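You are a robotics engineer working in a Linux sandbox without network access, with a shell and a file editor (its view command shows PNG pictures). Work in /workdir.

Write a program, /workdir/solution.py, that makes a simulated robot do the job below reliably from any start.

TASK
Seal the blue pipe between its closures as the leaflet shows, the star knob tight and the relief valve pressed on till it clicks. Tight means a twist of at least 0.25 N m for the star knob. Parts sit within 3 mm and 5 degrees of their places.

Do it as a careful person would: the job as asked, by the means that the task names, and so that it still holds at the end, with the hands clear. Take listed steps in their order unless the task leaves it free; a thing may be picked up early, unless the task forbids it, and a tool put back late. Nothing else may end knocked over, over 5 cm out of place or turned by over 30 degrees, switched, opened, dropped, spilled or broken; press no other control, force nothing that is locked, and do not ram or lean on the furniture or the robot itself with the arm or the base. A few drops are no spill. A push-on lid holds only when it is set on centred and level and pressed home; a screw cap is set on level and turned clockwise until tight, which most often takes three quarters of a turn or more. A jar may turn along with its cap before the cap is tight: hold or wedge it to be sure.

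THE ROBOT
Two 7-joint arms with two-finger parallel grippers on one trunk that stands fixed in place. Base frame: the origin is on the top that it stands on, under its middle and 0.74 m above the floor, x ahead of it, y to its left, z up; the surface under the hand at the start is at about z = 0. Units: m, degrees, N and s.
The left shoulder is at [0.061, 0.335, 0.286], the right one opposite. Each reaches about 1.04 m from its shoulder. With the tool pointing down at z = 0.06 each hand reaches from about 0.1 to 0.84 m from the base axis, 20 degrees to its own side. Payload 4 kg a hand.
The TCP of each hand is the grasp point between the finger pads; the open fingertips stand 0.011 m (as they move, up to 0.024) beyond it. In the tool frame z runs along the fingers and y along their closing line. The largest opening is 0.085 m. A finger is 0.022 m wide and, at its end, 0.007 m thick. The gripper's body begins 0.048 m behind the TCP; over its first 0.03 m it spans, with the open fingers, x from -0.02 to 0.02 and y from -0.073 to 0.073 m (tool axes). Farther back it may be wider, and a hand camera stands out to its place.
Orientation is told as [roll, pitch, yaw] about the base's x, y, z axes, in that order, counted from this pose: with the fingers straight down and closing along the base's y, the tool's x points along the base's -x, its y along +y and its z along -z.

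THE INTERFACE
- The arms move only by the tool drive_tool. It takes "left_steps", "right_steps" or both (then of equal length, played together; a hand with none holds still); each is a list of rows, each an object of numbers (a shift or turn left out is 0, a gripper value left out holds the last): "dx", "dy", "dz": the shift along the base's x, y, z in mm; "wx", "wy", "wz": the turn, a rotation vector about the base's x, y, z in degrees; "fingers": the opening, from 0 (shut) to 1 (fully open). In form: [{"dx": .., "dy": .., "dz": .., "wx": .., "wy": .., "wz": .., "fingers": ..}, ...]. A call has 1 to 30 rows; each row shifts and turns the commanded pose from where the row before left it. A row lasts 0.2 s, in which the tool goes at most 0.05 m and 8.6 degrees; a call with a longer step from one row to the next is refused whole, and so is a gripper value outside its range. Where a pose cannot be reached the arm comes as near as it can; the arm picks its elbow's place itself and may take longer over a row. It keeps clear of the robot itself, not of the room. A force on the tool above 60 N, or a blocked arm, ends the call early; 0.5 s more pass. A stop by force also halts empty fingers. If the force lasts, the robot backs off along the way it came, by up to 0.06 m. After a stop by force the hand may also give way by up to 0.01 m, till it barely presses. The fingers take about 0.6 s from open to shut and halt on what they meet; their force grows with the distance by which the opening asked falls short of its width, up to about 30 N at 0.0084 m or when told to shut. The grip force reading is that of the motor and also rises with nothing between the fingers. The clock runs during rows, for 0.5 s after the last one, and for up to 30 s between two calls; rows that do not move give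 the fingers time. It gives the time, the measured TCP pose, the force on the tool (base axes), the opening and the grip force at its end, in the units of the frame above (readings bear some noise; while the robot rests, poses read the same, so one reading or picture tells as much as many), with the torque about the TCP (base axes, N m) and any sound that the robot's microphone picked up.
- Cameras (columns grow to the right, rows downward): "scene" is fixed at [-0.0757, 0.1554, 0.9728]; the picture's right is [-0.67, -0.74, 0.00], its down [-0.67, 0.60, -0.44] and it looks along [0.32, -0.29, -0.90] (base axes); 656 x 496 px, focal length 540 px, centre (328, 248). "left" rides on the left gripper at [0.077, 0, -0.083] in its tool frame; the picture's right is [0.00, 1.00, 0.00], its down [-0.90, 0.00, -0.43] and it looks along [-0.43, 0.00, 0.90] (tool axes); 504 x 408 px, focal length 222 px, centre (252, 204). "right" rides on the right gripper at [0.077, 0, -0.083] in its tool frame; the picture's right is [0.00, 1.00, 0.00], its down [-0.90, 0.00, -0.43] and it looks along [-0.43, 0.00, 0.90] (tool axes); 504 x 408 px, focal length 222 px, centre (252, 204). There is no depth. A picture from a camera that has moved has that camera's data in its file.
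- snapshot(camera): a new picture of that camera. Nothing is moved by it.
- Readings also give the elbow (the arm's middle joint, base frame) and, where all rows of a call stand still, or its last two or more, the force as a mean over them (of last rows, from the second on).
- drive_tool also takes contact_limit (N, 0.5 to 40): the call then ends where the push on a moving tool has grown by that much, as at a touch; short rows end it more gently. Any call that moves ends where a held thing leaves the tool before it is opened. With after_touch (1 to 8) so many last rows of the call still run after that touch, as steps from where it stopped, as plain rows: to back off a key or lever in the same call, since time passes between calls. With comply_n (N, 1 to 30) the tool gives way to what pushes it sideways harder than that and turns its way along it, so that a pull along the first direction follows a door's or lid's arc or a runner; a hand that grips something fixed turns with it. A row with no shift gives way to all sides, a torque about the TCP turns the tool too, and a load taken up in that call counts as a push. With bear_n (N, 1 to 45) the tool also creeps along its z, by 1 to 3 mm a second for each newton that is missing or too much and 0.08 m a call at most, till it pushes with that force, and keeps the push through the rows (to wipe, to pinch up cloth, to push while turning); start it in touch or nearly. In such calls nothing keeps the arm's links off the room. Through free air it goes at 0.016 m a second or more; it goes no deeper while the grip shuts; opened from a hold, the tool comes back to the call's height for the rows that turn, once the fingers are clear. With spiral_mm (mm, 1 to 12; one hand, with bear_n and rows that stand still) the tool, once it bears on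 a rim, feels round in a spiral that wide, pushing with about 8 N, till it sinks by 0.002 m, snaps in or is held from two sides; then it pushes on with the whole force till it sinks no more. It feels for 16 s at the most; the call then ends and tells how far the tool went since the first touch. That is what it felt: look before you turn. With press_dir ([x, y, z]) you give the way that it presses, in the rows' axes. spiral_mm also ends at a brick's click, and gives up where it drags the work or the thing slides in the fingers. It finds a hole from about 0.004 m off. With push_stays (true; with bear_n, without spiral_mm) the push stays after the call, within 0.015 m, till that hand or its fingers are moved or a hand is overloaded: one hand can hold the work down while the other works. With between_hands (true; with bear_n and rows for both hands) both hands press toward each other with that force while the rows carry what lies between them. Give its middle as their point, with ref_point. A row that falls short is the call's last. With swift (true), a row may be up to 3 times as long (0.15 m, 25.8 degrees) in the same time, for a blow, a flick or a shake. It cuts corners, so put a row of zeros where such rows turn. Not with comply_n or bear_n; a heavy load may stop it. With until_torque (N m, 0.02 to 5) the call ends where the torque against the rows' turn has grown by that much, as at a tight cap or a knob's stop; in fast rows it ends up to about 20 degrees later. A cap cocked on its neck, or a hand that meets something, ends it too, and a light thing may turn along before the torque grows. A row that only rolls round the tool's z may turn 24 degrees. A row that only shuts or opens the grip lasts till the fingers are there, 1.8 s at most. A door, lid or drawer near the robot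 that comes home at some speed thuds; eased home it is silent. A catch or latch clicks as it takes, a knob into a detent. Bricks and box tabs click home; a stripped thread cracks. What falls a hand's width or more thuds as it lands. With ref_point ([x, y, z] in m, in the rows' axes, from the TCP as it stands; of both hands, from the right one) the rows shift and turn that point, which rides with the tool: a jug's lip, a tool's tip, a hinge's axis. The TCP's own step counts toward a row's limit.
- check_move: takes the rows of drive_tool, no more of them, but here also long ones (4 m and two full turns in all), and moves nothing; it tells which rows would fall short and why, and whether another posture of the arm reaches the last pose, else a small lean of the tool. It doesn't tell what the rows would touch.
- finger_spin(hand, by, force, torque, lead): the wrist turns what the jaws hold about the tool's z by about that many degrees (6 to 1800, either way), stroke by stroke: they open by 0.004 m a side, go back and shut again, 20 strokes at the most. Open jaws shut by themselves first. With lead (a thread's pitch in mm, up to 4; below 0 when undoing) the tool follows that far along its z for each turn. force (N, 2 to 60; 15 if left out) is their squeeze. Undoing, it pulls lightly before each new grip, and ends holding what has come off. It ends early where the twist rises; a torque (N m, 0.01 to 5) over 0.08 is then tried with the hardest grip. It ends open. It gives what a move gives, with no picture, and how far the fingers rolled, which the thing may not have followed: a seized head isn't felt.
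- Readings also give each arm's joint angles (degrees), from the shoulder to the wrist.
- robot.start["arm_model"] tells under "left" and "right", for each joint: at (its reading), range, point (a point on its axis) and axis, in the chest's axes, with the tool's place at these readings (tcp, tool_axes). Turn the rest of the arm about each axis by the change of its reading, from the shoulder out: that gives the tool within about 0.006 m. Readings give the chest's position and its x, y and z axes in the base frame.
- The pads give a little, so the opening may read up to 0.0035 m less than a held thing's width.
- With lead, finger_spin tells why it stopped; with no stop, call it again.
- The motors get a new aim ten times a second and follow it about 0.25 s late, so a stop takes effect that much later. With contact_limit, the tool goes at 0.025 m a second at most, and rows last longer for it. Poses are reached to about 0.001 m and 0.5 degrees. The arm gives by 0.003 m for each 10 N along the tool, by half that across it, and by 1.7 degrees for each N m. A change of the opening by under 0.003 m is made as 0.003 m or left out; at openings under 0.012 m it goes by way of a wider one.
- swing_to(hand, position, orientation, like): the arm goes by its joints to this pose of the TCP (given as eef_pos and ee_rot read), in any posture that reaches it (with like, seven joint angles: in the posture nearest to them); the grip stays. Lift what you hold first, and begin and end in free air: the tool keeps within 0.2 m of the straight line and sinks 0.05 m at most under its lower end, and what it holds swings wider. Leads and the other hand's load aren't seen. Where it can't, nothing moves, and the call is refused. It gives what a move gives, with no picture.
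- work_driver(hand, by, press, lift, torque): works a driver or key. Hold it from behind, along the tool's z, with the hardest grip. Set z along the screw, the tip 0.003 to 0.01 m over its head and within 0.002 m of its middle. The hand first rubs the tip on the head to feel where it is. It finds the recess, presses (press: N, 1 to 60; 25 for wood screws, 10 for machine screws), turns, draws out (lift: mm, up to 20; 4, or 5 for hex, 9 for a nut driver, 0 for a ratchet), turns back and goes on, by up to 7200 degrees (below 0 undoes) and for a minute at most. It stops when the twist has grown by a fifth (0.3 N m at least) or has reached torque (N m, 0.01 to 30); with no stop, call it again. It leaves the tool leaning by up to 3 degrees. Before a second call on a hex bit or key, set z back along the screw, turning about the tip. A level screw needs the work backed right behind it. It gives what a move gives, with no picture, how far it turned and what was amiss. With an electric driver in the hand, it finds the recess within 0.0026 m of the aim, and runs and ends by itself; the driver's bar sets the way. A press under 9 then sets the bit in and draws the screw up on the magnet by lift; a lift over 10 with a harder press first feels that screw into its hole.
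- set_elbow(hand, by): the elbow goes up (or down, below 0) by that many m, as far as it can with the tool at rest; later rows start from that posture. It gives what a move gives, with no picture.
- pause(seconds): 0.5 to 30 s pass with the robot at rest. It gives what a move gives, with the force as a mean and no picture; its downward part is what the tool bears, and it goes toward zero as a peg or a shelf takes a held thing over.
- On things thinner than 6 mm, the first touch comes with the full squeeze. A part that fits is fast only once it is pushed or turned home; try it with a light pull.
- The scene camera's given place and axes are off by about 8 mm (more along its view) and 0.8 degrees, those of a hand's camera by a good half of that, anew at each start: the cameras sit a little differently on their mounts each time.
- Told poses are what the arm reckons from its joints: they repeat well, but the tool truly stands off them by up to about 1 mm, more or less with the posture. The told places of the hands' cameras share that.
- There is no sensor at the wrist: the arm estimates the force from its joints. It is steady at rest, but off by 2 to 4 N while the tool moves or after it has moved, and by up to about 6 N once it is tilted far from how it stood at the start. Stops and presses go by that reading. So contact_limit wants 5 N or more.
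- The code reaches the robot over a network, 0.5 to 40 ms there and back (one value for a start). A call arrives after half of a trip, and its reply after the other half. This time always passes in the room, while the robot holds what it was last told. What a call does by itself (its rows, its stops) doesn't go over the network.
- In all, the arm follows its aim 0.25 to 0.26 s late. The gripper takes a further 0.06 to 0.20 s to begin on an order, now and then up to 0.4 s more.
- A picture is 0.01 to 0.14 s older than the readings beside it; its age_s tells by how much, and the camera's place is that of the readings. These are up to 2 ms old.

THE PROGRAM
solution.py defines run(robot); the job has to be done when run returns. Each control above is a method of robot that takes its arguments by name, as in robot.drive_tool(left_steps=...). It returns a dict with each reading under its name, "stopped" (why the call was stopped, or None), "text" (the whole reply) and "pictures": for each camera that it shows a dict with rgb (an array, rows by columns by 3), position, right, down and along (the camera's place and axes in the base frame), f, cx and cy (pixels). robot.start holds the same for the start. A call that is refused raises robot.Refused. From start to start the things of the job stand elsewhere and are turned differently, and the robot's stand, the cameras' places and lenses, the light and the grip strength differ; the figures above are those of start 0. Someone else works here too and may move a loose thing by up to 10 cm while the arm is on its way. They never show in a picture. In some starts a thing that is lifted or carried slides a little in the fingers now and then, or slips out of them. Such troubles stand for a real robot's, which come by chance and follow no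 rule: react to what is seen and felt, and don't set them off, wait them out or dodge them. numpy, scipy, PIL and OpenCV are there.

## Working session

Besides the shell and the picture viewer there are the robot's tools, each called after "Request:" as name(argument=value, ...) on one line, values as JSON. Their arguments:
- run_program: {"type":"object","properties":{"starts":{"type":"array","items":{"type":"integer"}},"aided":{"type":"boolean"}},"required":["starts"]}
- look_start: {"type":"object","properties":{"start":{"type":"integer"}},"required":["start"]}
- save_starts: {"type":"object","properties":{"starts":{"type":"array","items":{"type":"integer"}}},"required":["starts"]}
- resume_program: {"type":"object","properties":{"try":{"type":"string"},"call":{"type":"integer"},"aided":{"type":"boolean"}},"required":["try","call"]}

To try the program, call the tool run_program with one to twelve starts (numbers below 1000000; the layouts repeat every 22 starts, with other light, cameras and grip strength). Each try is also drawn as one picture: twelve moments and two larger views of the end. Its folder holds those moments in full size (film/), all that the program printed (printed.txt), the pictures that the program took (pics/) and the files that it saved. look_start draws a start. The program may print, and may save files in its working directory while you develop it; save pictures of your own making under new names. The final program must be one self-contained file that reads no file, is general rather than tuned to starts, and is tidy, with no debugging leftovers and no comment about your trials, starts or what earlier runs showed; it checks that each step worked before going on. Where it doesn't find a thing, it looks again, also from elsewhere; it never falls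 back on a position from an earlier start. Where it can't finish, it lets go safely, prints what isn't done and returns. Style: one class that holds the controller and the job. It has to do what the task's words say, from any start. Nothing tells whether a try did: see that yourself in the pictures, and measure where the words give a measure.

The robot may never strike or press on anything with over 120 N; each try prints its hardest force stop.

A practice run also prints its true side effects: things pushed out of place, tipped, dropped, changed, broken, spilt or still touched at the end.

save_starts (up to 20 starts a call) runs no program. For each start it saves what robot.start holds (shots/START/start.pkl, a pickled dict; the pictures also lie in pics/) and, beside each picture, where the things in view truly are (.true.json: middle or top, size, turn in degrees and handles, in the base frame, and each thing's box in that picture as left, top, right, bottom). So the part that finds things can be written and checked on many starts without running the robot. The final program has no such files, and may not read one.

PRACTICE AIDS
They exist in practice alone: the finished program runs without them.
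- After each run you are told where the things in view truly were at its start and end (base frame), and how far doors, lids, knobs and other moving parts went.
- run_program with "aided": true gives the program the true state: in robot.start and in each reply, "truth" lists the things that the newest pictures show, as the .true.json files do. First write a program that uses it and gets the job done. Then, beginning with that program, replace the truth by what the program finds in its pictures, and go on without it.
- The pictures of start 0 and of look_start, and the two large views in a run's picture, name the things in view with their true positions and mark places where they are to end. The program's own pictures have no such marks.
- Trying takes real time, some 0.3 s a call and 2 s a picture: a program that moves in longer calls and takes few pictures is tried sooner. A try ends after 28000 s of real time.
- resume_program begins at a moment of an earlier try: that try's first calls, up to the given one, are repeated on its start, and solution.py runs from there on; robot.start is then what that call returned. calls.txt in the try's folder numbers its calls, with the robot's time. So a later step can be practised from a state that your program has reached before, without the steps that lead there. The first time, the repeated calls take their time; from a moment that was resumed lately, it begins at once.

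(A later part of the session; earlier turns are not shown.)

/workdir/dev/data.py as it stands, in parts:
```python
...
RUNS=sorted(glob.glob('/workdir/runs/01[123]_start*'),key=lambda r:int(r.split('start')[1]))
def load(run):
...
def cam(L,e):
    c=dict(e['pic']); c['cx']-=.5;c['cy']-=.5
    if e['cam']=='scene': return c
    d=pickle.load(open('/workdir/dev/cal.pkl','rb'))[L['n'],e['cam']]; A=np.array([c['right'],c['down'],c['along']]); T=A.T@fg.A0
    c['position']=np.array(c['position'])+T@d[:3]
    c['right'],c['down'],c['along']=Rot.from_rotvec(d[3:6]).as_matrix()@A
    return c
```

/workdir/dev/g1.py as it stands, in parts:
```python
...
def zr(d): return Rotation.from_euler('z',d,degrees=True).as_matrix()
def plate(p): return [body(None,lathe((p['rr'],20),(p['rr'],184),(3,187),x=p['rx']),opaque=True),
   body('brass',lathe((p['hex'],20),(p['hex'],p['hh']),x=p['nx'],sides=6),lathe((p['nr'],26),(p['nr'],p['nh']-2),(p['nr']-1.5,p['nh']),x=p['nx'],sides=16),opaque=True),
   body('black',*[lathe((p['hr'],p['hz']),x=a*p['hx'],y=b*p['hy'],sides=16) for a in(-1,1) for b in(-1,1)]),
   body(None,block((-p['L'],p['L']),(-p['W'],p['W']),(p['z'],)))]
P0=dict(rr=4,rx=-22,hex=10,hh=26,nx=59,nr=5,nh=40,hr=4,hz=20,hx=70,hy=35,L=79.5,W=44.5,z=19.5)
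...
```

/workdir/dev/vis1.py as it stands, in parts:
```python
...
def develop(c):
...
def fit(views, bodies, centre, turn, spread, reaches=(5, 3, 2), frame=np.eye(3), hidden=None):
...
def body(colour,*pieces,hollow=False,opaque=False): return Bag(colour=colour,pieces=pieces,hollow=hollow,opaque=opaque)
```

```bash
cd /workdir; cat dev/vis1.py; cat dev/g1.py; cat dev/g5.py; cat dev/data.py
```

```text
from types import SimpleNamespace as Bag
import cv2
import numpy as np
from scipy.spatial.transform import Rotation

def unit(v):
    return v / np.maximum(np.linalg.norm(v, axis=-1, keepdims=True), 1e-12)

def lathe(*profile, x=0.0, y=0.0, sides=36):
    angle = np.pi / 2 + np.arange(sides) * 2 * np.pi / sides
    return np.vstack([np.c_[x + r * np.cos(angle), y + r * np.sin(angle), np.full(sides, z)] for r, z in profile]) / 1000

def block(xs, ys, zs):
    return np.stack(np.meshgrid(xs, ys, zs), -1).reshape(-1, 3) / 1000

def project(view, points):
    local = (points - view.origin) @ view.axes.T
    return local[..., :2] / np.maximum(local[..., 2:], 1e-3) * view.focal + view.middle

def sample(image, pixels):
    flat = pixels.reshape(len(pixels), -1, 2).astype(np.float32)
    return cv2.remap(image, flat, None, cv2.INTER_LINEAR, borderMode=cv2.BORDER_REPLICATE).reshape(pixels.shape[:-1] + image.shape[2:])

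def hull(view, corners):
    pixels = project(view, corners)
    order = cv2.convexHull(pixels.astype(np.float32), returnPoints=False)[:, 0]
    order = np.append(order, order[0])
    edges = np.diff(pixels[order], axis=0)
    return Bag(corners=corners[order], pixels=pixels[order], lengths=np.linalg.norm(edges, axis=1), normals=unit(edges[:, ::-1] * (1, -1)))

def within(ring, pixels):
    return (pixels @ ring.normals.T - (ring.pixels[:-1] * ring.normals).sum(1)).max(1) < 0

def along(ring, step):
    ends = np.append(0, np.cumsum(ring.lengths))
    marks = np.linspace(0, ends[-1], int(np.clip(ends[-1] / step, 8, 120)), endpoint=False) + 1e-6
    points = np.stack([np.interp(marks, ends, ring.corners[:, k]) for k in range(3)], 1)
    return points, ring.normals[np.searchsorted(ends, marks).clip(1, len(ring.normals)) - 1]

def develop(c):
    view = Bag(origin=np.array(c['position']), axes=np.array([c['right'], c['down'], c['along']]), focal=c['f'], middle=np.array([c['cx'], c['cy']]))
    rgb = c['rgb'].astype(np.float32) + 4
    some = rgb[::4, ::4].reshape(-1, 3)
    some = some[(some.mean(1) >= np.median(some.mean(1))) & (some.max(1) < 257)]
    tints, cast = np.log(some / some.mean(1, keepdims=True)), np.zeros(3)
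    for spread in (0.2, 0.1, 0.05, 0.05):
        weights = np.exp(-((tints - cast) ** 2).sum(1) / spread ** 2) + 1e-12
        cast = weights @ tints / weights.sum()
    view.rgb = cv2.GaussianBlur(rgb / (np.exp(cast) * np.average(some.mean(1), weights=weights)).astype(np.float32), (0, 0), 0.6)
    return view

TINTS = {"red": (1.0, 0.26), "blue": (-0.3, -0.32), "cream": (0.09, 0.23), "brass": (0.23, 0.7)}

def likeness(rgb, colour):
    logs = np.log(rgb)
    tint = logs[..., :2] - logs[..., 1:]
    if colour == "black":
        return -logs.mean(-1) / 0.6 - 2 * np.linalg.norm(tint, axis=-1)
    typical = np.array(TINTS[colour]); size = np.linalg.norm(typical)
    share = tint @ typical / size ** 2
    aside = np.abs(tint @ (typical[::-1] * (1, -1))) / size ** 2
    return np.clip(np.minimum(share - aside, 3.0 - share), 0, 1)

def outline(view, bodies, centre, turn):
    found, front = [], []
    for body in bodies:
        rings = [hull(view, centre + piece @ turn.T) for piece in body.pieces]
        for ring in rings:
            points, normals = along(ring, 2.5)
            pixels = project(view, points)
            keep = np.ones(len(points), bool)
            for other in rings:
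                if other is not ring:
                    keep &= within(other, pixels) == body.hollow
            for other in front:
                keep &= ~within(other, pixels)
            found.append((body.colour, points[keep], normals[keep] * (-1 if body.hollow else 1)))
        if body.opaque:
            front += rings
    return [f for f in found if len(f[1])]

def edges(view, colour, pixels, normals, reach):
    steps = np.arange(-reach - 2, reach + 2.1, 0.5)
    rays = pixels[:, None] + normals[:, None] * steps[:, None]
    sideways = 0.7 * normals[:, None, ::-1] * (1, -1)
    rgb = (sample(view.rgb, rays + sideways) + sample(view.rgb, rays - sideways)) / 2
    slope = np.linalg.norm(rgb[:, 2:] - rgb[:, :-2], axis=2)
    if colour is None:
        drop = np.clip(slope[:, 3:-3] / rgb[:, 4:-4].mean(2) / 0.12, 0, 1)
    else:
        like = likeness(rgb, colour)
        drop = np.clip(like[:, :-8] - like[:, 8:], 0, 1)
    rows = np.arange(len(pixels))[:, None]
    best = (slope[:, 3:-3] * drop * np.exp(-(steps[4:-4] / reach) ** 2 / 2)).argmax(1)[:, None]
    near = best + 3 + np.arange(-3, 4)
    peak = slope[rows, near]
    peak = np.maximum(peak - 0.6 * peak.max(1, keepdims=True), 0) + 1e-9
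    return (peak * steps[near + 1]).sum(1) / peak.sum(1), drop[rows, best][:, 0]

def fit(views, bodies, centre, turn, spread, reaches=(5, 3, 2), frame=np.eye(3), hidden=None):
    prior = np.kron(np.eye(2), frame.T) / np.array(spread)[:, None]
    moved = np.zeros(6)
    for reach in reaches:
        rates, gaps, trust, tags = [], [], [], []
        for view in views:
            for k,(colour, points, normals) in enumerate(outline(view, bodies, centre, turn)):
                pixels = project(view, points)
                seen = np.all((pixels > 2) & (pixels < np.array(view.rgb.shape[1::-1]) - 3), 1)
                if not seen.any(): continue
                points, normals, pixels = points[seen], normals[seen], pixels[seen]
                gap, drop = edges(view, colour, pixels, normals, reach)
                depth = (points - view.origin) @ view.axes[2]
                rate = np.c_[normals * view.focal, -((pixels - view.middle) * normals).sum(1)] @ view.axes / depth[:, None]
                rates.append(np.hstack([rate, np.cross(points - centre, rate)])); gaps.append(gap); trust.append(np.clip(2 * drop - 0.4, 0, 1)); tags.append(points)
        if not rates: return None
        rates, gaps, trust = map(np.concatenate, (rates, gaps, trust))
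        step = np.zeros(6)
        for scale in (reach, 0.5 * reach, 0.3 * reach, 0.3 * reach):
            weights = trust / (1 + ((gaps - rates @ step) / scale) ** 2)
            normal = rates.T @ (rates * weights[:, None]) + prior.T @ prior
            step = np.linalg.solve(normal, rates.T @ (weights * gaps) - prior.T @ prior @ moved)
        moved = moved + step
        centre, turn = centre + step[:3], Rotation.from_rotvec(step[3:]).as_matrix() @ turn
    left = gaps - rates @ step
    return Bag(centre=centre, turn=turn, normal=normal, left=left, trust=trust, points=np.vstack(tags), quality=np.mean(trust * np.exp(-(left / 0.9) ** 2)))

def body(colour,*pieces,hollow=False,opaque=False): return Bag(colour=colour,pieces=pieces,hollow=hollow,opaque=opaque)
from data import *
from vis1 import *
import sys
np.set_printoptions(precision=2,suppress=True,linewidth=200)
def zr(d): return Rotation.from_euler('z',d,degrees=True).as_matrix()
def plate(p): return [body(None,lathe((p['rr'],20),(p['rr'],184),(3,187),x=p['rx']),opaque=True),
   body('brass',lathe((p['hex'],20),(p['hex'],p['hh']),x=p['nx'],sides=6),lathe((p['nr'],26),(p['nr'],p['nh']-2),(p['nr']-1.5,p['nh']),x=p['nx'],sides=16),opaque=True),
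   body('black',*[lathe((p['hr'],p['hz']),x=a*p['hx'],y=b*p['hy'],sides=16) for a in(-1,1) for b in(-1,1)]),
   body(None,block((-p['L'],p['L']),(-p['W'],p['W']),(p['z'],)))]
P0=dict(rr=4,rx=-22,hex=10,hh=26,nx=59,nr=5,nh=40,hr=4,hz=20,hx=70,hy=35,L=79.5,W=44.5,z=19.5)
if __name__=='__main__':
  for run in RUNS:
    L=load(run)
    for t in L['truth']:
        if t['name']!='bottom closure': continue
        for e in L['log']:
            if e['target'] is not None and np.linalg.norm(e['target'][:2]-t['centre'][:2])<.002:
                v=develop(cam(L,e)); c=np.array(t['centre'])*[1,1,0]; out=[]
                for B in(plate(P0),plate(P0)[2:3],plate(P0)[3:]):
                    r=fit([v],B,c,zr(t['yaw']),[.01,.01,1e-6,1e-6,1e-6,.1]); out+=[(r.centre-c)[:2]*1000,round(np.degrees(np.arctan2(r.turn[1,0],r.turn[0,0]))-t['yaw'],1).item(),round(r.quality,2).item()]
                r=fit([v],plate(P0),c,zr(t['yaw']),[.01,.01,.01,1e-6,1e-6,.1])
                print(L['n'],e['cam'],round(v.focal,1),*out,'free z',(r.centre-c)*1000,'cam',(v.origin-c)*1000,e['state'][e['cam']+'_ee_rot'])
from g1 import *
def shape(n,p):
    if n=='pipe seal': return [body('black',lathe((p['r'],-8),(p['r'],p['f'])),lathe((p['s'],p['f']),(p['s'],p['c']),(p['t'],8))),body('black',lathe((p['b'],-8)),lathe((p['b'],8)),hollow=True)]
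    if n=='top closure': return [body('red',lathe((p['r'],-10),(p['r'],p['c']),(p['t'],10)))]
    if n=='test pipe': return [body('blue',lathe((p['r'],-60),(p['r'],p['h'])))]
    if n=='filler core': return [body('cream',lathe((p['r'],-57),(p['r'],p['c']),(p['t'],57)))]
    if n=='star knob': return [body('black',lathe((p['r'],p['a']),(p['r'],p['b'])))]
    if n=='relief valve': return [body('brass',lathe((p['r1'],-20),(p['r1'],p['a'])),lathe((p['r2'],-10),(p['r2'],14)),lathe((p['r3'],p['b']),(p['r3'],20)))]
PS={'pipe seal':dict(r=20,f=-1,s=16,c=6,t=14,b=12),'top closure':dict(r=26,c=9,t=25.5),'test pipe':dict(r=20,h=60),'filler core':dict(r=10.5,c=55,t=9.5),'star knob':dict(r=17.5,a=-2,b=11.5),'relief valve':dict(r1=11,a=-6,r2=9,r3=10.5,b=11)}
def poses(t):
    if t['tilt']==90: return [zr(t['yaw']+a)@Rotation.from_euler('y',90,degrees=True).as_matrix() for a in(0,90,180,270)]
    return [np.diag([1.,-1,-1]) if t['tilt']==180 else np.eye(3)]
if __name__=='__main__':
  rows=[]
  for run in RUNS:
    L=load(run)
    for e in L['log']:
        if e['cam']=='scene': continue
        h=e['cam']; v=develop(cam(L,e))
        for k,t in enumerate(L['truth']):
            if t['name'] not in('pipe seal','top closure'): continue
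            c=np.array(t['centre']); u=project(v,c); d=np.linalg.norm(v.origin-c)
            if not(30<u[0]<470 and 30<u[1]<215) or d>.6: continue
            r=fit([v],shape(t['name'],PS[t['name']]),c,poses(t)[0],[.02,.02,.02,1e-6,1e-6,1e-6])
            if r is None or r.quality<.65: continue
            p=e['pic']; R=np.array([p['right'],p['down'],p['along']]).T@fg.A0; tcp=np.array(e['state'][h+'_eef_pos'])
            rows.append((L['n'],h,R,v.origin,c,r.centre-c,p['position']-tcp-R@fg.C0,k,u,t['name'],e['state'][h+'_joint angles'],e['file']))
  print(len(rows)); pickle.dump(rows,open('rows2.pkl','wb'))
import pickle,glob,cv2,numpy as np,os
RUNS=sorted(glob.glob('/workdir/runs/01[123]_start*'),key=lambda r:int(r.split('start')[1]))
def load(run):
    L=pickle.load(open(run+'/log.pkl','rb')); fs=sorted(glob.glob(run+'/pics/*.png'))
    fs=[run+'/pics/000_%s.png'%c for c in('scene','left','right')]+[f for f in fs if '/000_' not in f]
    assert len(fs)==len(L['log']),(run,len(fs),len(L['log']))
    for e,f in zip(L['log'],fs):
        assert f.endswith(e['cam']+'.png'); e['file']=f
        e['pic']={k:(v if v is None or v.ndim else v.item()) for k,v in e['pic'].items()}; e['pic']['rgb']=cv2.imread(f)[...,::-1].copy()
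    L['n']=int(run.split('start')[1])
    if L['n'] in(2,20):
        L['log']=[e for e in L['log'] if e['state']['time_s']<22]
    L['start']['pictures']={e['cam']:e['pic'] for e in L['log'][:3]}
    return L
import fitgrip as fg
from scipy.spatial.transform import Rotation as Rot
def cam(L,e):
    c=dict(e['pic']); c['cx']-=.5;c['cy']-=.5
    if e['cam']=='scene': return c
    d=pickle.load(open('/workdir/dev/cal.pkl','rb'))[L['n'],e['cam']]; A=np.array([c['right'],c['down'],c['along']]); T=A.T@fg.A0
    c['position']=np.array(c['position'])+T@d[:3]
    c['right'],c['down'],c['along']=Rot.from_rotvec(d[3:6]).as_matrix()@A
    return c
```

```bash
cd /workdir; cat dev/exp1.py; cat dev/job1.py; cat dev/job2.py; cat dev/collect.py; cat dev/fitgrip.py; cat dev/g6.py; cat dev/meas.py dev/mont.py
```

```text
import time
def frame(axis):
    a=unit(np.array(axis,float)); x=unit(np.cross([0.3,0.9,0.1],a)); return np.c_[x,np.cross(a,x),a]
def drum(foot,r,z0,z1,axis=UP): return Bag(kind='drum',centre=np.array(foot)+np.array(axis)*(z0+z1)/2,axes=frame(axis),half=np.array([r,(z1-z0)/2]))
def zrot(d): return Rotation.from_euler('z',d,degrees=True).as_matrix()
SIZE={'low':(.02,.016),'core':(.0105,.114),'pipe':(.02,.12),'up':(.02,.016),'top':(.026,.02),'knob':(.019,.023),'valve':(.011,.04)}
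class Exp(Core):
    def setup(s,T):
        s.foot={}
        for n,(x,y,yaw) in T.items():
            p=np.array([x,y,0.008 if n=='core' else 0])
            if n=='base':
                R=zrot(yaw); s.rod=p-0.025*R[:,0]; s.nip=p+0.05*R[:,0]
                s.things['base']=[Bag(kind='box',centre=p+[0,0,.01],axes=R,half=np.array([.08,.045,.01])),drum(s.nip,.01,0,.038)]
                s.things['rod']=[drum(s.rod,.004,0,.187)]
            elif n=='leaf':
                F=np.array([[1,0,0,.21],[-1,0,0,.21],[0,1,0,.0965],[0,-.81,.59,.81*.0965],[0,0,1,.265]])
                s.things[n]=[Bag(kind='wedge',centre=p,axes=zrot(yaw),faces=F)]
            else:
                s.foot[n]=p; s.things[n]=[drum(p,SIZE[n][0],0,SIZE[n][1])]
        s.things['peg']=[drum(s.foot['core']*[1,1,0],.03,0,.008)]
    def anchor(s,tilt,w,low,deep=0):
        ax=-0.008*np.clip(tilt/20,-1,1)*(deep==0); t=np.radians(tilt)
        a=np.array([ax,0,fingertip(w)-deep]); R=pointing(0,tilt)
        lowest=min((R@[x,0,fingertip(w)])[2] for x in(-.011,.011))
        return a,low+(R@a)[2]-lowest
    def spots(s,hand,point,a,tilt,rise,w,touch,without=(),load=None):
        arm=s.arms[hand]; R=pointing(np.arange(0,360,15.),tilt); P=point-R@a
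        q,i=s.postures(arm,P,R)
        if not len(q): return None
        path,room=s.track(arm,q,UP*rise)
        c,b=s.clearance(hand,path.reshape(-1,7),w,None,touch,without,other=False)
        c=c.reshape(len(q),-1).min(1);b=b.reshape(len(q),-1).min(1)
        sc=np.minimum(c,.025)*40+np.minimum(b,.04)*25+np.minimum(room,.3)*3
        sc[(c<.003)|(b<.01)|(room<.05)]=-9
        return Bag(path=path,P=P[i],R=R[i],sc=sc,c=c,b=b,room=room)
    def plan(s,n,goal,top,tilts,w,low,deep=0,hands=HANDS):
        best=None
        for hand in hands:
            for tilt in tilts:
                a,h=s.anchor(tilt,w,low,deep)
                A=s.spots(hand,s.foot[n]+UP*h,a,tilt,.07,w+.018,('table',n,'peg'))
                B=s.spots(hand,goal+UP*h,a,tilt,top+.03-goal[2],w+.012,('base','rod','stack'),(n,))
                if A is None or B is None: continue
                tot=np.minimum(A.sc[:,None],B.sc[None])*2+A.sc[:,None]+B.sc[None]-.02*abs(tilt)-.1*np.abs(A.path[:,None,-1]-B.path[None,:,-1]).sum(2)-.1*np.abs(A.path[:,-1]-s.joints(hand)).sum(1)[:,None]
                i,j=np.unravel_index(tot.argmax(),tot.shape)
                if best is None or tot[i,j]>best.tot: best=Bag(tot=tot[i,j],hand=hand,tilt=tilt,a=a,h=h,A=A,B=B,i=i,j=j,w=w,n=n)
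        b=best; print('plan',n,b.hand,b.tilt,'tot',b.tot,'pick',b.A.c[b.i],b.A.b[b.i],np.degrees(b.A.path[b.i,0]),'place',b.B.c[b.j],b.B.b[b.j],np.degrees(b.B.path[b.j,0]))
        return b
    def show(s,tag,hand,*names):
        st=s.state; snd=[l for l in st['text'].split('\n') if not any(l.startswith(k) for k in('left_','right_','chest','time_s','left joints','right joints'))]
        print(tag,'t',st['time_s'],st[hand+'_eef_pos'],st[hand+'_ee_rot'],'F',st[hand+'_contact_force'],'T',st[hand+'_wrist_torque'],'w',st[hand+'_grip_width'],st[hand+'_grip_force'],snd)
    def truth(s,hand,*names):
        r=s.robot.snapshot(camera=hand)
        print('   truth',[(t['name'],t['centre'],t['yaw'],t['tilt'],t['foot_top_z']) for t in r['truth'] if t['name'] in names])
    def settle(s,hand,P,R,n=3):
        for k in range(n):
            e=np.linalg.norm(P-s.position(hand)); w=np.degrees(Rotation.from_matrix(R@s.rotation(hand).T).magnitude())
            if e<.0004 and w<.2: break
            s.drive(hand,P,R)
        print('   settled',k,(s.position(hand)-P)*1000,Rotation.from_matrix(s.rotation(hand)@R.T).as_rotvec(degrees=True))
    def pick(s,b):
        hand=b.hand; c,r,_=s.balls(hand,np.vstack([b.A.path[b.i,[0,-1]],b.B.path[b.j,[0,-1]]]),b.w)
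        s.make_way(HANDS[hand=='left'],c.reshape(-1,3),np.tile(r,4))
        s.grip(hand,b.w+.018); s.travel(hand,b.A.path[b.i,-1]); s.show('hover',hand)
        P,R=b.A.P[b.i],b.A.R[b.i]
        s.drive(hand,P+UP*.01,R); s.settle(hand,P,R); s.grip(hand,0); s.show('grip',hand)
        b.off=s.rotation(hand).T@(s.foot[b.n]-s.position(hand)); b.off[1]=0; b.axis=s.rotation(hand)[2].copy(); 
        b.off[1]=-b.axis[1]*(b.h)
        s.drive(hand,P+UP*.07,R); s.show('lift',hand)
        r,H=SIZE[b.n]; s.load[hand]=np.array([[*(b.off+b.axis*z),r] for z in np.arange(min(H/2,r),H,.02)]); del s.things[b.n]
        s.travel(hand,b.B.path[b.j,-1]); s.show('over',hand)
        R=b.B.R[b.j]; b.R=Rotation.from_rotvec(np.cross(R@b.axis,UP)).as_matrix()@R
    def at(s,b,p): return np.array(p)-b.R@b.off
    def drop(s,b,back):
        s.grip(b.hand,b.w+.012); s.load[b.hand]=None; s.drive(b.hand,s.position(b.hand)+UP*back,b.R); s.show('back',b.hand)
T6=dict(base=(.193,.079,-68),low=(.04,.133,0),core=(.246,.294,0),pipe=(.233,.401,0),up=(.145,-.093,0),top=(.13,-.168,0),knob=(.242,-.108,0),valve=(.335,-.104,68),leaf=(.471,.124,-89))
def run(robot):
    np.set_printoptions(precision=3,suppress=True,linewidth=200)
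    s=Exp(robot); s.setup(T6); s.rod=np.array([.1836,.1018,0])
    def stack(n,name,z,tilts,w,low,deep=0,press=12):
        b=s.plan(n,s.rod+UP*z,.187,tilts,w,low,deep); s.pick(b); h=b.hand
        s.settle(h,s.at(b,s.rod+UP*.192),b.R); s.truth(h,name)
        s.drive(h,s.at(b,s.rod+UP*.175),b.R,contact_limit=8); s.show('in',h)
        if z<.16: s.drive(h,s.at(b,s.rod+UP*(z+.02)),b.R,contact_limit=8); s.show('down',h); s.settle(h,s.at(b,s.rod+UP*(z+.018)),b.R)
        s.drive(h,s.at(b,s.rod+UP*(z-.01)),b.R,step=.002,contact_limit=press); s.show('seat',h); print('   foot z',s.position(h)+s.rotation(h)@b.off)
        s.truth(h,name,'bottom closure')
        return b
    for n,name,z,tilts,w,low,deep in [('low','pipe seal',.017,[-30],.032,.0075,0),('core','filler core',.017,[-30,-20,0],.021,.098,.008),('pipe','test pipe',.023,[0,-15,15],.04,.1,.008),
          ('up','pipe seal',.133,[0,-15,15,-30],.04,.0105,0),('top','top closure',.145,[0,-15,15,-30],.052,.005,0)]:
        b=stack(n,name,z,tilts,w,low,deep); s.drop(b,max(.21-z-low,.05)); s.truth(b.hand,name,'bottom closure')
        s.things.setdefault('stack',[]).append(drum(s.rod,SIZE[n][0],z,z+SIZE[n][1]))
def run(robot):
    np.set_printoptions(precision=4,suppress=True,linewidth=200)
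    robot.start['arm_model']=AM6
    s=Exp(robot); h='left'
    for by,tq in[(720,.2),(30,.3),(30,.4),(30,.5),(30,.6),(20,.8),(20,1.2)]:
        s.call('finger_spin',hand=h,by=by,lead=1.25,torque=tq); s.show('spin %s'%tq,h); s.truth(h,'star knob','bottom closure')
import json,pickle
CAMERA=np.array([0.0769,0,-0.0828]); SIGHT=np.array([-np.sin(.55),0,np.cos(.55)])
class Col(Exp):
    def look_at(s,target,distance,tilts=(0,15,30),jit=0):
        yaw,tilt=(x.ravel() for x in np.meshgrid(np.arange(0,360,20)+20*s.random.random(),tilts))
        R=pointing(yaw,tilt); P=target-R@(CAMERA+distance*SIGHT); best=None
        for hand in HANDS:
            q,i=s.postures(s.arms[hand],P,R)
            if not len(q): continue
            room,body=s.clearance(hand,q,.085,other=False); both=s.clearance(hand,q,.085)[1]
            cam=P[i]+R[i]@CAMERA
            c,r,_=s.balls(hand,q,.085)
            hid=(from_segment(c[:,:14],cam[:,None],np.array(target))-r[:14]).min(1)<.03
            cost=np.abs((q-s.joints(hand))*LEVERS).sum(1)+(both<.03)*1.0+hid*2+jit*s.random.random(len(q))
            for o in s.origins: cost+=1.5*np.exp(-((cam-o)**2).sum(1)/(0.3*distance)**2)
            cost[(room<.036)|(body<.026)]=99
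            k=cost.argmin()
            if best is None or cost[k]<best[0]: best=cost[k],hand,q[k],cam[k]
        if best is None or best[0]>90: print('no view',target); return
        _,hand,q,cam=best
        c,r,_=s.balls(hand,q[None],.085)
        try:
            s.make_way(HANDS[hand=='left'],np.vstack([c[0],np.linspace(cam,target,6)]),np.r_[r,np.zeros(6)])
            s.travel(hand,q)
        except (Setback,ValueError,s.robot.Refused) as e: print('fail',repr(e)); return
        s.origins.append(cam); s.snap(hand,target,distance)
    def snap(s,cam,target=None,distance=None):
        r=s.robot.snapshot(camera=cam); s.note(r)
        s.log.append(dict(cam=cam,target=target,distance=distance,state={k:v for k,v in s.state.items() if k not in('pictures','truth','text','arm_model')},pic=r['pictures'][cam]))
    def note(s,r):
        for t in r.get('truth') or []: s.seen[t['name'],tuple(t['centre'])]=t
def run(robot):
    s=Col(robot); s.origins=[]; s.log=[]; s.seen={}; s.note(robot.start)
    for cam in('scene','left','right'): s.log.append(dict(cam=cam,target=None,distance=None,state={k:v for k,v in s.state.items() if k not in('pictures','truth','text','arm_model')},pic=robot.start['pictures'][cam]))
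    C=[s.balls(h,s.joints(h)[None],.085) for h in HANDS]
    c=np.vstack([x[0][0] for x in C]+[[t[1] for t in TRUNK]]); r=np.r_[C[0][1],C[1][1],[t[2] for t in TRUNK]]
    for a in np.radians(np.arange(0,360,30)):
        n=np.array([np.cos(a),np.sin(a),0]); s.walls.append((n,(c@n+r).max()+.04))
    for h in HANDS: s.drive(h,np.maximum(s.position(h),[-9,-9,.34]))
    s.things['unknown']=[Bag(kind='box',centre=np.array([0,0,-.72]),axes=np.eye(3),half=np.array([3,3,1.]))]
    s.things['unknown'][0].centre[2]=-.73
    old=s.clearance
    def cl(hand,joints,width,load=None,touching=(),without=(),other=True):
        a,b=old(hand,joints,width,load,touching,('unknown',),other)
        if 'unknown' in s.things:
            c,r,_=s.balls(hand,joints,width); a=np.minimum(a,(c[:,8:,2]-r[8:]).min(1)-.27)
        return a,b
    s.clearance=cl
    for t in[(.2,.22,0),(.2,-.22,0),(.15,0,0),(.3,-.4,0)]: s.look_at(np.array(t),.55)
    s.snap('scene')
    T=list(s.seen.values()); print(len(T),[t['name'] for t in T])
    leaf=[t for t in T if t['name']=='leaflet']
    if leaf:
        del s.things['unknown']; L=leaf[0]; R=zrot(L['yaw']); p=np.array(L['centre'])*[1,1,0]
        s.things['leaf']=[Bag(kind='wedge',centre=p,axes=R,faces=np.array([[1,0,0,.21],[-1,0,0,.21],[0,1,0,.0965],[0,-.81,.59,.81*.0965],[0,0,1,.265]]))]
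        s.walls=[(zrot(a)@R[:,1],(zrot(a)@R[:,1])@p+.1) for a in(-20,0,20)]
        parts=[t for t in T if t['name'] in('pipe seal','filler core','test pipe','top closure','star knob','relief valve','bottom closure')]
        for k,t in enumerate(parts): s.things[k]=[drum(np.array(t['centre'])*[1,1,0],.04,0,t['foot_top_z'][1])]
        for t in parts+[t for t in parts if t['name']=='bottom closure']*2:
            p=np.array(t['centre']); base=t['name']=='bottom closure'
            if base: p[2]=.04
            s.look_at(p,.3 if base else .23,(-15,0,15,30),.7)
    for e in s.log: e['pic']={k:np.array(v) if k!='rgb' else None for k,v in e['pic'].items()}
    pickle.dump(dict(log=s.log,truth=list(s.seen.values()),start={k:v for k,v in robot.start.items() if k!='pictures'}),open('log.pkl','wb'))
import numpy as np,cv2,glob,pickle
from truth import *
from scipy.spatial.transform import Rotation as Rot
from scipy.ndimage import map_coordinates
from scipy.optimize import least_squares
np.set_printoptions(precision=4,suppress=True,linewidth=200)
C0=np.array([0.0769,0,-0.0828]); a=np.radians(25.51)
A0=np.array([[0,1,0],[-np.cos(a),0,-np.sin(a)],[-np.sin(a),0,np.cos(a)]])
F=222.3; PP=np.array([251.5,203.5])
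def proj(P,d):
    A=Rot.from_rotvec(d[3:6]).as_matrix()@A0
    X=(P-C0-d[:3])@A.T
    return X[...,:2]/X[...,2:]*F+PP
def back(uv,axis,val,d):
    A=Rot.from_rotvec(d[3:6]).as_matrix()@A0
    r=np.r_[(np.array(uv)-PP)/F,1]@A; o=C0+d[:3]
    return o+r*(val-o[axis])/r[axis]
def px(x,y): return (x/3.8-.5,y/3.8-.5+220)
def pts(S,n=8):
    S=np.concatenate([S,S[:,::-1]*[1,-1,1]]); t=np.linspace(0,1,n)[None,:,None]
    return (S[:,:1]*(1-t)+S[:,1:]*t).reshape(-1,3),np.repeat(S[:,1]-S[:,0],n,0)
def normals(P,T,d):
    u=proj(P,d); t=proj(P+T*1e-3,d)-u; t/=np.linalg.norm(t,axis=1)[:,None]
    return u,np.c_[t[:,1],-t[:,0]]
def edges(g,u,n,reach):
    s=np.arange(-reach-1,reach+1.01,0.25); t=np.c_[-n[:,1],n[:,0]]
    prof=0
    for k in(-1,0,1):
        p=u[:,None]+n[:,None]*s[None,:,None]+k*t[:,None]
        prof=prof+map_coordinates(g,[p[...,1],p[...,0]],order=1,mode='nearest')/3
    D=prof[:,8:]-prof[:,:-8]; s=s[4:-4]; i=np.clip(D.argmax(1),3,len(s)-4); r=np.arange(len(u))
    W=np.stack([np.maximum(D[r,i+k]-0.6*D[r,i],0) for k in range(-3,4)],1)+1e-9
    off=s[i]+(W@np.arange(-3,4))*0.25/W.sum(1)
    ok=(D[r,i]>22)&(u[:,1]<404)&(u[:,0]>3)&(u[:,0]<500)
    return u+n*off[:,None],ok
def fit(g,S):
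    P,T=pts(S); u,n=normals(P,T,np.zeros(6))
    b=cv2.GaussianBlur(np.log(g+20),(0,0),1.5); gx=cv2.Sobel(b,cv2.CV_32F,1,0);gy=cv2.Sobel(b,cv2.CV_32F,0,1)
    ax=np.arange(-0.012,0.0121,0.001); G=np.stack(np.meshgrid(ax,ax,ax),-1).reshape(-1,1,3)
    X=(P[::2]-C0-G)@A0.T; U=np.rint(X[...,:2]/X[...,2:]*F+PP).astype(int); U[...,0]=U[...,0].clip(0,503);U[...,1]=U[...,1].clip(0,407)
    sc=np.clip(gx[U[...,1],U[...,0]]*n[::2,0]+gy[U[...,1],U[...,0]]*n[::2,1],0,1).sum(1)
    d=np.r_[G[sc.argmax(),0],0,0,0,0]
    for reach in(5,4,3,2):
        u,n=normals(P,T,d); e,ok=edges(g,u,n,reach)
        f=lambda d:np.r_[(((proj(P,d)-e)*n).sum(1)+d[6])[ok],d[3:6]/0.03]
        d=least_squares(f,d,loss='cauchy',f_scale=reach*0.2,x_scale=[1e-3]*3+[1e-2]*3+[1]).x
    return d,e,n,ok,f(d)[:-3]
if __name__=='__main__':
    known=np.array([(0.011,0.0426,-0.0265),(-0.011,0.0426,-0.0265),(0.011,-0.0426,-0.0265),(-0.011,-0.0426,-0.0265)])
    U=np.array([px(1441,287),px(1376,440),px(471,287),px(528,440)])
    d=least_squares(lambda d:np.r_[(proj(known,d)-U).ravel(),d[3:]/0.003],np.zeros(6)).x; print(d)
    segs=[((1272,215),(1368,420),1,.0426),((1280,88),(1266,155),1,.0426),((1290,69),(1336,69),0,.009),((1445,158),(1528,277),0,.0075),
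      ((1422,488),(1365,655),0,.015),((1075,565),(1172,565),2,-.048),((968,595),(1052,571),0,.0108),((1181,572),(1186,598),2,-.048),((1205,611),(1270,642),0,.0195),((1662,366),(1745,383),0,.013),((1275,645),(1325,686),0,.0195)]
    g=cv2.imread('../runs/005_start6/pics/010_right.png').astype(np.float32).mean(2)
    S=[]
    for p,q,ax,v in segs:
        s=np.array([back(px(*p),ax,v,d),back(px(*q),ax,v,d)])
        P=s.mean(0)[None];u,n=normals(P,(s[1]-s[0])[None],d)
        o=(u+3*n)[0];i=(u-3*n)[0]
        if g[int(o[1]),int(o[0])]<g[int(i[1]),int(i[0])]: s=s[::-1]
        S.append(s)
    S=np.array(S); S0=S.copy(); dref=d.copy(); U0=proj(S0,dref); T0=U0[:,1]-U0[:,0]; T0/=np.linalg.norm(T0,axis=1)[:,None]
    fs=sorted(glob.glob('../shots/*/pics/000_left.png')+glob.glob('../shots/*/pics/000_right.png'))
    G=[cv2.imread(f).astype(np.float32).mean(2) for f in fs]
    for it in range(4):
        if it: dref=fit(g,S)[0][:6]
        R=[fit(g,S) for g in G]
        print('median abs',np.round([np.median(np.abs(r[4])) for r in R],2)[:30])
        R=[r for r in R if np.median(np.abs(r[4]))<(0.6 if it==0 else 0.3) and r[3].sum()>110]; print(len(R))
        def f(x):
            S=x[:S0.size].reshape(S0.shape); D=x[S0.size:].reshape(-1,7); P,T=pts(S)
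            out=[(((proj(P,d)-r[1])*r[2]).sum(1)+d[6])[r[3]] for d,r in zip(D,R)]
            return np.concatenate(out+[(D/[.03,.03,.03,.06,.06,.06,1]).ravel(),((S-S0)/0.01).ravel(),3*((proj(S,dref)-U0)*T0[:,None]).sum(2).ravel(),(S[:2,:,1].ravel()-.0426)/1e-4,(S[0,:,0]+.011)/1e-4])
        x=np.r_[S.ravel(),np.concatenate([r[0] for r in R])]
        from scipy.sparse import lil_matrix
        for k in range(3):
            r0=f(x); J=np.zeros((len(r0),len(x)))
            for j in range(S0.size):
                y=x.copy();y[j]+=1e-6;J[:,j]=(f(y)-r0)/1e-6
            own=np.concatenate([np.full(r[3].sum(),i) for i,r in enumerate(R)]+[np.repeat(np.arange(len(R)),7)])
            for j in range(7):
                y=x.copy();y[S0.size+j::7]+=1e-6;dd=(f(y)-r0)/1e-6
                J[np.arange(len(own)),S0.size+own*7+j]=dd[:len(own)]
            w=np.ones(len(r0)); m=len(own)-7*len(R); w[:m]=1/(1+(r0[:m]/0.3)**2)
            x=x-np.linalg.solve(J.T@(J*w[:,None]),J.T@(w*r0))
        S=x[:S0.size].reshape(S0.shape); D=x[S0.size:].reshape(-1,7)
        print('mean',D.mean(0),'std',D.std(0),np.median(np.abs(f(x)[:m])))
    print((S*1000).reshape(-1,6).round(2)); np.save('S.npy',S)

    ims=[]
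    for f in fs[:8]:
        im=cv2.imread(f); d,e,n,ok,r=fit(im.astype(np.float32).mean(2),S); P,T=pts(S); u=proj(P,d)
        im=cv2.resize((255*(im[220:]/255.)**.6).astype(np.uint8),None,fx=2,fy=2)
        for p,o in zip(u,ok): cv2.circle(im,(int(p[0]*2+1),int((p[1]-220)*2+1)),1,(0,255,0) if o else (0,0,255),-1)
        ims.append(im)
    cv2.imwrite('../pics/t.png',np.vstack([np.hstack(ims[i:i+2]) for i in range(0,8,2)]))
import pickle,numpy as np,fitgrip as fg
np.set_printoptions(precision=2,suppress=True,linewidth=200)
rows=pickle.load(open('rows2.pkl','rb'))
def X(v): return np.cross(np.eye(3),v)
N=sorted({(r[0],r[7]) for r in rows}); H=sorted({r[:2] for r in rows})
for mode,sw,sr,sf in((0,1e-6,1e-6,1e-6),(1,1e-6,1e-6,1e-6),(0,.001,1e-6,1e-6),(1,.001,1e-6,1e-6),(1,.001,.002,1e-6),(1,.001,.002,.02)):
    n=7+2*len(N)+6*len(H); Js=[]
    for s,h,R,o,c,err,off,k,u,*_ in rows:
        J=np.zeros((3,n)); J[:3,:3]=R; J[:3,3:6]=-X(c-o)@R; al=R@fg.A0[2]; J[:,6]=(c-o)-al*(al@(c-o))
        k=7+2*N.index((s,k)); J[0,k]=J[1,k+1]=1
        k=7+2*len(N)+6*H.index((s,h)); J[:3,k:k+3]=np.eye(3); J[:3,k+3:k+6]=J[:3,3:6]
        d=np.linalg.norm(c-o); a=(c-o)/d; x=np.cross(a,R@[0,1,0]); x/=np.linalg.norm(x); B=np.array([x,np.cross(a,x)])/np.hypot(.0002,d*.001)
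        Js.append((B@J,B@(err-off*mode),np.hypot(.0002,d*.001),d))
    sig=np.r_[[.01]*3,[.02]*3,sf,np.full(2*len(N),.0003),np.tile([sw]*3+[sr]*3,len(H))]
    J=np.vstack([j[0] for j in Js]); e=np.concatenate([j[1] for j in Js]); w=np.ones(len(e))
    for it in range(5):
        A=J.T@(J*w[:,None])+np.diag(sig**-2.); x=np.linalg.solve(A,J.T@(w*e)); r=e-J@x; w=1/(1+(r/3)**2)
    mm=r.reshape(-1,2)*np.array([j[2] for j in Js])[:,None]*1000; d=np.array([j[3] for j in Js])
    print(mode,sw,sr,'global mm',x[:3]*1000,'deg',np.degrees(x[3:6]),'f',round(x[6],4),'sd',np.sqrt(np.diag(np.linalg.inv(A)))[:6]*1000,'rms near',mm[d<.3].std(0),'far',mm[d>.3].std(0),'world',x[7+2*len(N):].reshape(-1,6).std(0)*1000)
import numpy as np,cv2,json,glob
import fitgrip as fg
from tri import *
from scipy.spatial.transform import Rotation as Rot
S=np.load('/workdir/dev/S.npy')+[0,0,0.0015]
_cal={}
def cal(run,h):
    if (run,h) not in _cal:
        D=[]
        for f in sorted(glob.glob(f'/workdir/runs/{run}/pics/*_{h}.png'))[:8]:
            d,e,n,ok,r=fg.fit(cv2.imread(f).astype(np.float32).mean(2),S)
            if ok.sum()>120 and np.median(np.abs(r))<0.2: D.append(d)
        print(h,len(D),np.median(D,0)*1000,np.std(D,0)*1000); _cal[run,h]=np.median(D,0)
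    return _cal[run,h]
def cam(run,name):
    c=json.load(open(f'/workdir/runs/{run}/pics/{name}.json')); h=name.split('_')[1]
    c['rgb']=cv2.imread(f'/workdir/runs/{run}/pics/{name}.png')[...,::-1]
    c['cx']-=.5;c['cy']-=.5
    if h=='scene': return c
    d=cal(run,h); A=np.array([c['right'],c['down'],c['along']]); T=A.T@fg.A0
    c['position']=np.array(c['position'])+T@d[:3]
    c['right'],c['down'],c['along']=Rot.from_rotvec(d[3:6]).as_matrix()@A
    return c
def proj(c,P):
    P=np.atleast_2d(P)-np.array(c['position']); z=P@np.array(c['along'])
    return np.c_[c['cx']+c['f']*(P@np.array(c['right']))/z, c['cy']+c['f']*(P@np.array(c['down']))/z]
def crop(c,centre,half,circles=(),size=480,gamma=0.6,axis=(0,0,1)):
    centre=np.array(centre); u=proj(c,centre)[0]; k=size/(2*half*c['f']/((centre-c['position'])@c['along']))
    M=np.array([[k,0,size/2-k*u[0]],[0,k,size/2-k*u[1]]])
    im=cv2.warpAffine((255*(c['rgb']/255.)**gamma).astype(np.uint8),M,(size,size),flags=cv2.INTER_CUBIC)
    t=np.linspace(0,2*np.pi,48)
    for p,r in circles:
        for q in proj(c,np.array(p)+r*np.c_[np.cos(t),np.sin(t),0*t]):
            cv2.circle(im,tuple(int(round(x)) for x in (q-u)*k+size/2),1,(0,255,0),-1)
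    return im
def sheet(ims,cols=4,out='/workdir/pics/t.png'):
    while len(ims)%cols: ims.append(ims[0]*0)
    cv2.imwrite(out,np.vstack([np.hstack(ims[i:i+cols]) for i in range(0,len(ims),cols)])[...,::-1])
import sys,glob
from PIL import Image,ImageDraw
def mont(fs,out,cols=4,scale=1.0,crop=None):
    ims=[Image.open(f).convert('RGB') for f in fs]
    if crop: ims=[i.crop(crop) for i in ims]
    w=int(max(i.size[0] for i in ims)*scale);h=int(max(i.size[1] for i in ims)*scale)
    W=Image.new('RGB',(w*cols,h*((len(ims)+cols-1)//cols)))
    for i,(im,f) in enumerate(zip(ims,fs)):
        im=im.resize((int(im.size[0]*scale),int(im.size[1]*scale)),Image.LANCZOS)
        ImageDraw.Draw(im).text((3,3),f.split('/')[-1],fill=(255,0,255))
        W.paste(im,((i%cols)*w,(i//cols)*h))
    W.save(out)
if __name__=='__main__':
    mont(sys.argv[4:],sys.argv[1],int(sys.argv[2]),float(sys.argv[3]))
```

View /workdir/start0/pics/000_scene.png

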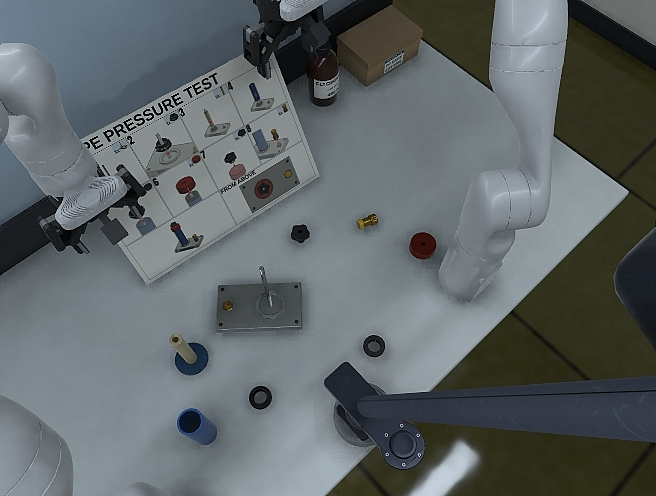

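```bash
cd /workdir/dev; python3 - <<'E'
s=open('vis1.py').read()
s=s.replace("""    some = some[(some.mean(1) >= np.median(some.mean(1))) & (some.max(1) < 257)]
""","""    some = some[some.mean(1) >= np.median(some.mean(1))]
""")
open('vis1.py','w').write(s)
E
time python3 g5.py && python3 g6.py
```

```text
133
0 1e-06 1e-06 global mm [-0.14 -0.27  0.44] deg [-0.03 -0.15 -0.02] f -0.0 sd [0.14 0.14 0.11 0.37 0.4  0.3 ] rms near [0.61 0.41] far [0.87 0.71] world [0. 0. 0. 0. 0. 0.]
1 1e-06 1e-06 global mm [-0.28  0.01  0.48] deg [ 0.01 -0.12 -0.04] f -0.0 sd [0.13 0.14 0.11 0.36 0.39 0.29] rms near [0.35 0.22] far [0.68 0.42] world [0. 0. 0. 0. 0. 0.]
0 0.001 1e-06 global mm [-0.05  0.03  0.51] deg [ 0.01 -0.16  0.  ] f -0.0 sd [0.15 0.15 0.2  0.39 0.45 0.32] rms near [0.22 0.17] far [0.52 0.29] world [0.71 0.88 0.63 0.   0.   0.  ]
1 0.001 1e-06 global mm [-0.13  0.04  0.44] deg [ 0.   -0.14 -0.  ] f -0.0 sd [0.15 0.15 0.2  0.39 0.45 0.32] rms near [0.22 0.17] far [0.53 0.29] world [0.46 0.48 0.4  0.   0.   0.  ]
1 0.001 0.002 global mm [-0.18  0.03  0.32] deg [ 0.   -0.13  0.  ] f -0.0 sd [0.18 0.17 0.22 0.61 0.67 0.58] rms near [0.17 0.11] far [0.21 0.26] world [0.38 0.44 0.26 0.26 1.06 0.91]
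1 0.001 0.002 global mm [-0.03  0.01 -0.24] deg [-0.   -0.11 -0.  ] f -0.002 sd [0.2  0.17 0.42 0.61 0.7  0.58] rms near [0.16 0.11] far [0.22 0.25] world [0.38 0.43 0.27 0.29 1.08 0.9 ]
real	0m4.157s
user	0m4.107s
sys	0m0.165s
```

```bash
cd /workdir/dev; python3 - <<'E'
s=open('data.py').read()
s=s.replace("""    c['position']=np.array(c['position'])+T@d[:3]
    c['right'],c['down'],c['along']=Rot.from_rotvec(d[3:6]).as_matrix()@A
""","""    c['position']=np.array(e['state'][e['cam']+'_eef_pos'])+T@(fg.C0+d[:3]-[-.0002,0,.0004])
    c['right'],c['down'],c['along']=Rot.from_rotvec(d[3:6]).as_matrix()@A@(T@Rot.from_rotvec([0,np.radians(.12),0]).as_matrix()@T.T).T
""")
open('data.py','w').write(s)
s=open('g5.py').read()
s=s.replace("p['position']-tcp-R@fg.C0","np.zeros(3)")
open('g5.py','w').write(s)
E
python3 g5.py && python3 g6.py | head -2
cat > g7.py <<'E'
from g1 import *
out=[]
for run in RUNS:
    L=load(run)
    for t in L['truth']:
        if t['name']!='bottom closure': continue
        V=[develop(cam(L,e)) for e in L['log'] if e['target'] is not None and np.linalg.norm(e['target'][:2]-t['centre'][:2])<.002]
        if len(V)<2: continue
        c=np.array(t['centre'])*[1,1,0]; R=zr(t['yaw']); B=plate(P0); row=[]
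        holes=fit(V,B[2:3],c,R,[.01,.01,.01,1e-6,1e-6,.1]); R=holes.turn; c1=holes.centre*[1,1,0]
        row+=[R.T@(holes.centre-c)*1000]
        for b in (B[0:1],B[1:2],B[3:]):
            r=fit(V,b,c1,R,[.01,.01,.01,1e-6,1e-6,1e-6]); row+=[R.T@(r.centre-c1)*1000]
        for piece in B[2].pieces:
            r=fit(V,[body('black',piece)],holes.centre,R,[.01,.01,1e-6,1e-6,1e-6,1e-6]); row+=[(R.T@(r.centre-holes.centre)*1000)[:2] if r else np.zeros(2)]
        out.append(np.concatenate(row)); print(L['n'],len(V),*row)
print(np.median(out,0))
E
python3 g7.py
```

```text
133
0 1e-06 1e-06 global mm [-0.09  0.    0.07] deg [ 0.01  0.01 -0.04] f -0.0 sd [0.13 0.14 0.11 0.36 0.39 0.29] rms near [0.34 0.22] far [0.67 0.42] world [0. 0. 0. 0. 0. 0.]
1 1e-06 1e-06 global mm [-0.09  0.    0.07] deg [ 0.01  0.01 -0.04] f -0.0 sd [0.13 0.14 0.11 0.36 0.39 0.29] rms near [0.34 0.22] far [0.67 0.42] world [0. 0. 0. 0. 0. 0.]
1 3 [-0.8   0.    1.18] [0.21 0.41 0.28] [-1.22  0.38  0.59] [ 0.06 -0.07 -0.23] [ 0.18 -0.17] [0.22 0.07] [-0.31  0.14] [-0.07 -0.04]
3 3 [-0.7  -0.3   1.75] [ 0.34  0.26 -0.69] [-0.85  0.84  0.66] [0.2  0.93 0.13] [0.25 0.04] [-0.58  0.3 ] [ 0.07 -0.17] [ 0.14 -0.08]
4 3 [-0.12 -0.11 -0.1 ] [-0.16 -0.46 -0.74] [-0.96 -0.39 -0.41] [ 0.27 -0.37 -1.13] [-0.2  -0.03] [0.04 0.03] [ 0.21 -0.1 ] [-0.06  0.01]
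5 3 [1.36 0.24 1.55] [-0.55 -0.2  -0.26] [-1.05  0.01  1.24] [ 0.1  -1.35 -1.68] [-0.04  0.1 ] [-0.37 -0.02] [ 0.21 -0.  ] [ 0.26 -0.24]
7 3 [0.33 0.49 0.41] [-0.01 -0.03 -0.52] [-1.11  0.02  0.8 ] [-0.24 -0.21 -0.64] [-0.05 -0.08] [-0.07  0.03] [-0.16  0.04] [0.63 0.1 ]
8 3 [-0.52 -0.19  0.42] [ 0.13 -0.01 -0.21] [-1.19 -0.08  0.85] [-0.13 -0.26 -0.31] [-0.01 -0.08] [-0.07  0.12] [-0.01 -0.02] [ 0.14 -0.02]
9 3 [ 0.66 -0.32  0.19] [-0.07 -0.18 -0.08] [-0.77 -0.44 -0.19] [-0.17  0.07 -0.95] [-0.1  -0.05] [-0.06  0.04] [0.14 0.04] [ 0.06 -0.05]
10 3 [ 0.66 -0.25  0.15] [-0.3   0.57 -0.38] [-0.68  0.27 -0.36] [ 0.47 -0.12 -1.08] [-0.18 -0.1 ] [-0.09  0.06] [ 0.25 -0.19] [0.21 0.18]
11 3 [-0.44 -0.42  0.25] [ 0.31  0.13 -2.75] [-0.93 -0.38 -0.02] [ 0.56 -0.58 -1.08] [-0.08  0.03] [-0.01 -0.08] [ 0.01 -0.11] [0.14 0.11]
12 3 [ 0.22 -0.4   0.12] [ 0.05  0.09 -0.11] [-0.88  0.33  0.07] [ 0.64  0.18 -0.99] [0.01 0.05] [ 0.02 -0.02] [0.04 0.04] [-0.08 -0.07]
13 3 [-0.28  0.45  0.3 ] [ 0.17 -0.09 -3.36] [-0.97 -0.24  0.26] [-0.24 -0.51 -1.62] [-0.12  0.14] [-0.06 -0.04] [ 0.15 -0.09] [-0.02  0.03]
16 3 [-0.99  0.22  2.68] [ 0.27 -0.22 -3.44] [-1.62  0.64  0.86] [ 0.8  -0.48  1.37] [0.08 0.  ] [-0.26  0.41] [0.11 0.21] [ 0.   -0.36]
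17 3 [-0.19 -1.09  1.61] [-0.23  0.37  0.5 ] [-1.6  -0.02  1.99] [ 0.04 -0.04 -0.08] [0.05 0.05] [ 0.19 -0.07] [-0.15  0.05] [-0.08 -0.  ]
28 3 [0.09 0.07 1.08] [ 0.12 -0.13  0.36] [-0.83 -0.42  0.03] [ 0.01 -0.41 -0.59] [-0.07  0.02] [ 0.01 -0.04] [-0.02 -0.01] [0.09 0.06]
[-0.16 -0.15  0.41  0.09 -0.02 -0.32 -0.96 -0.    0.42  0.08 -0.23 -0.8  -0.05  0.01 -0.06  0.03  0.06 -0.01  0.08 -0.01]
```

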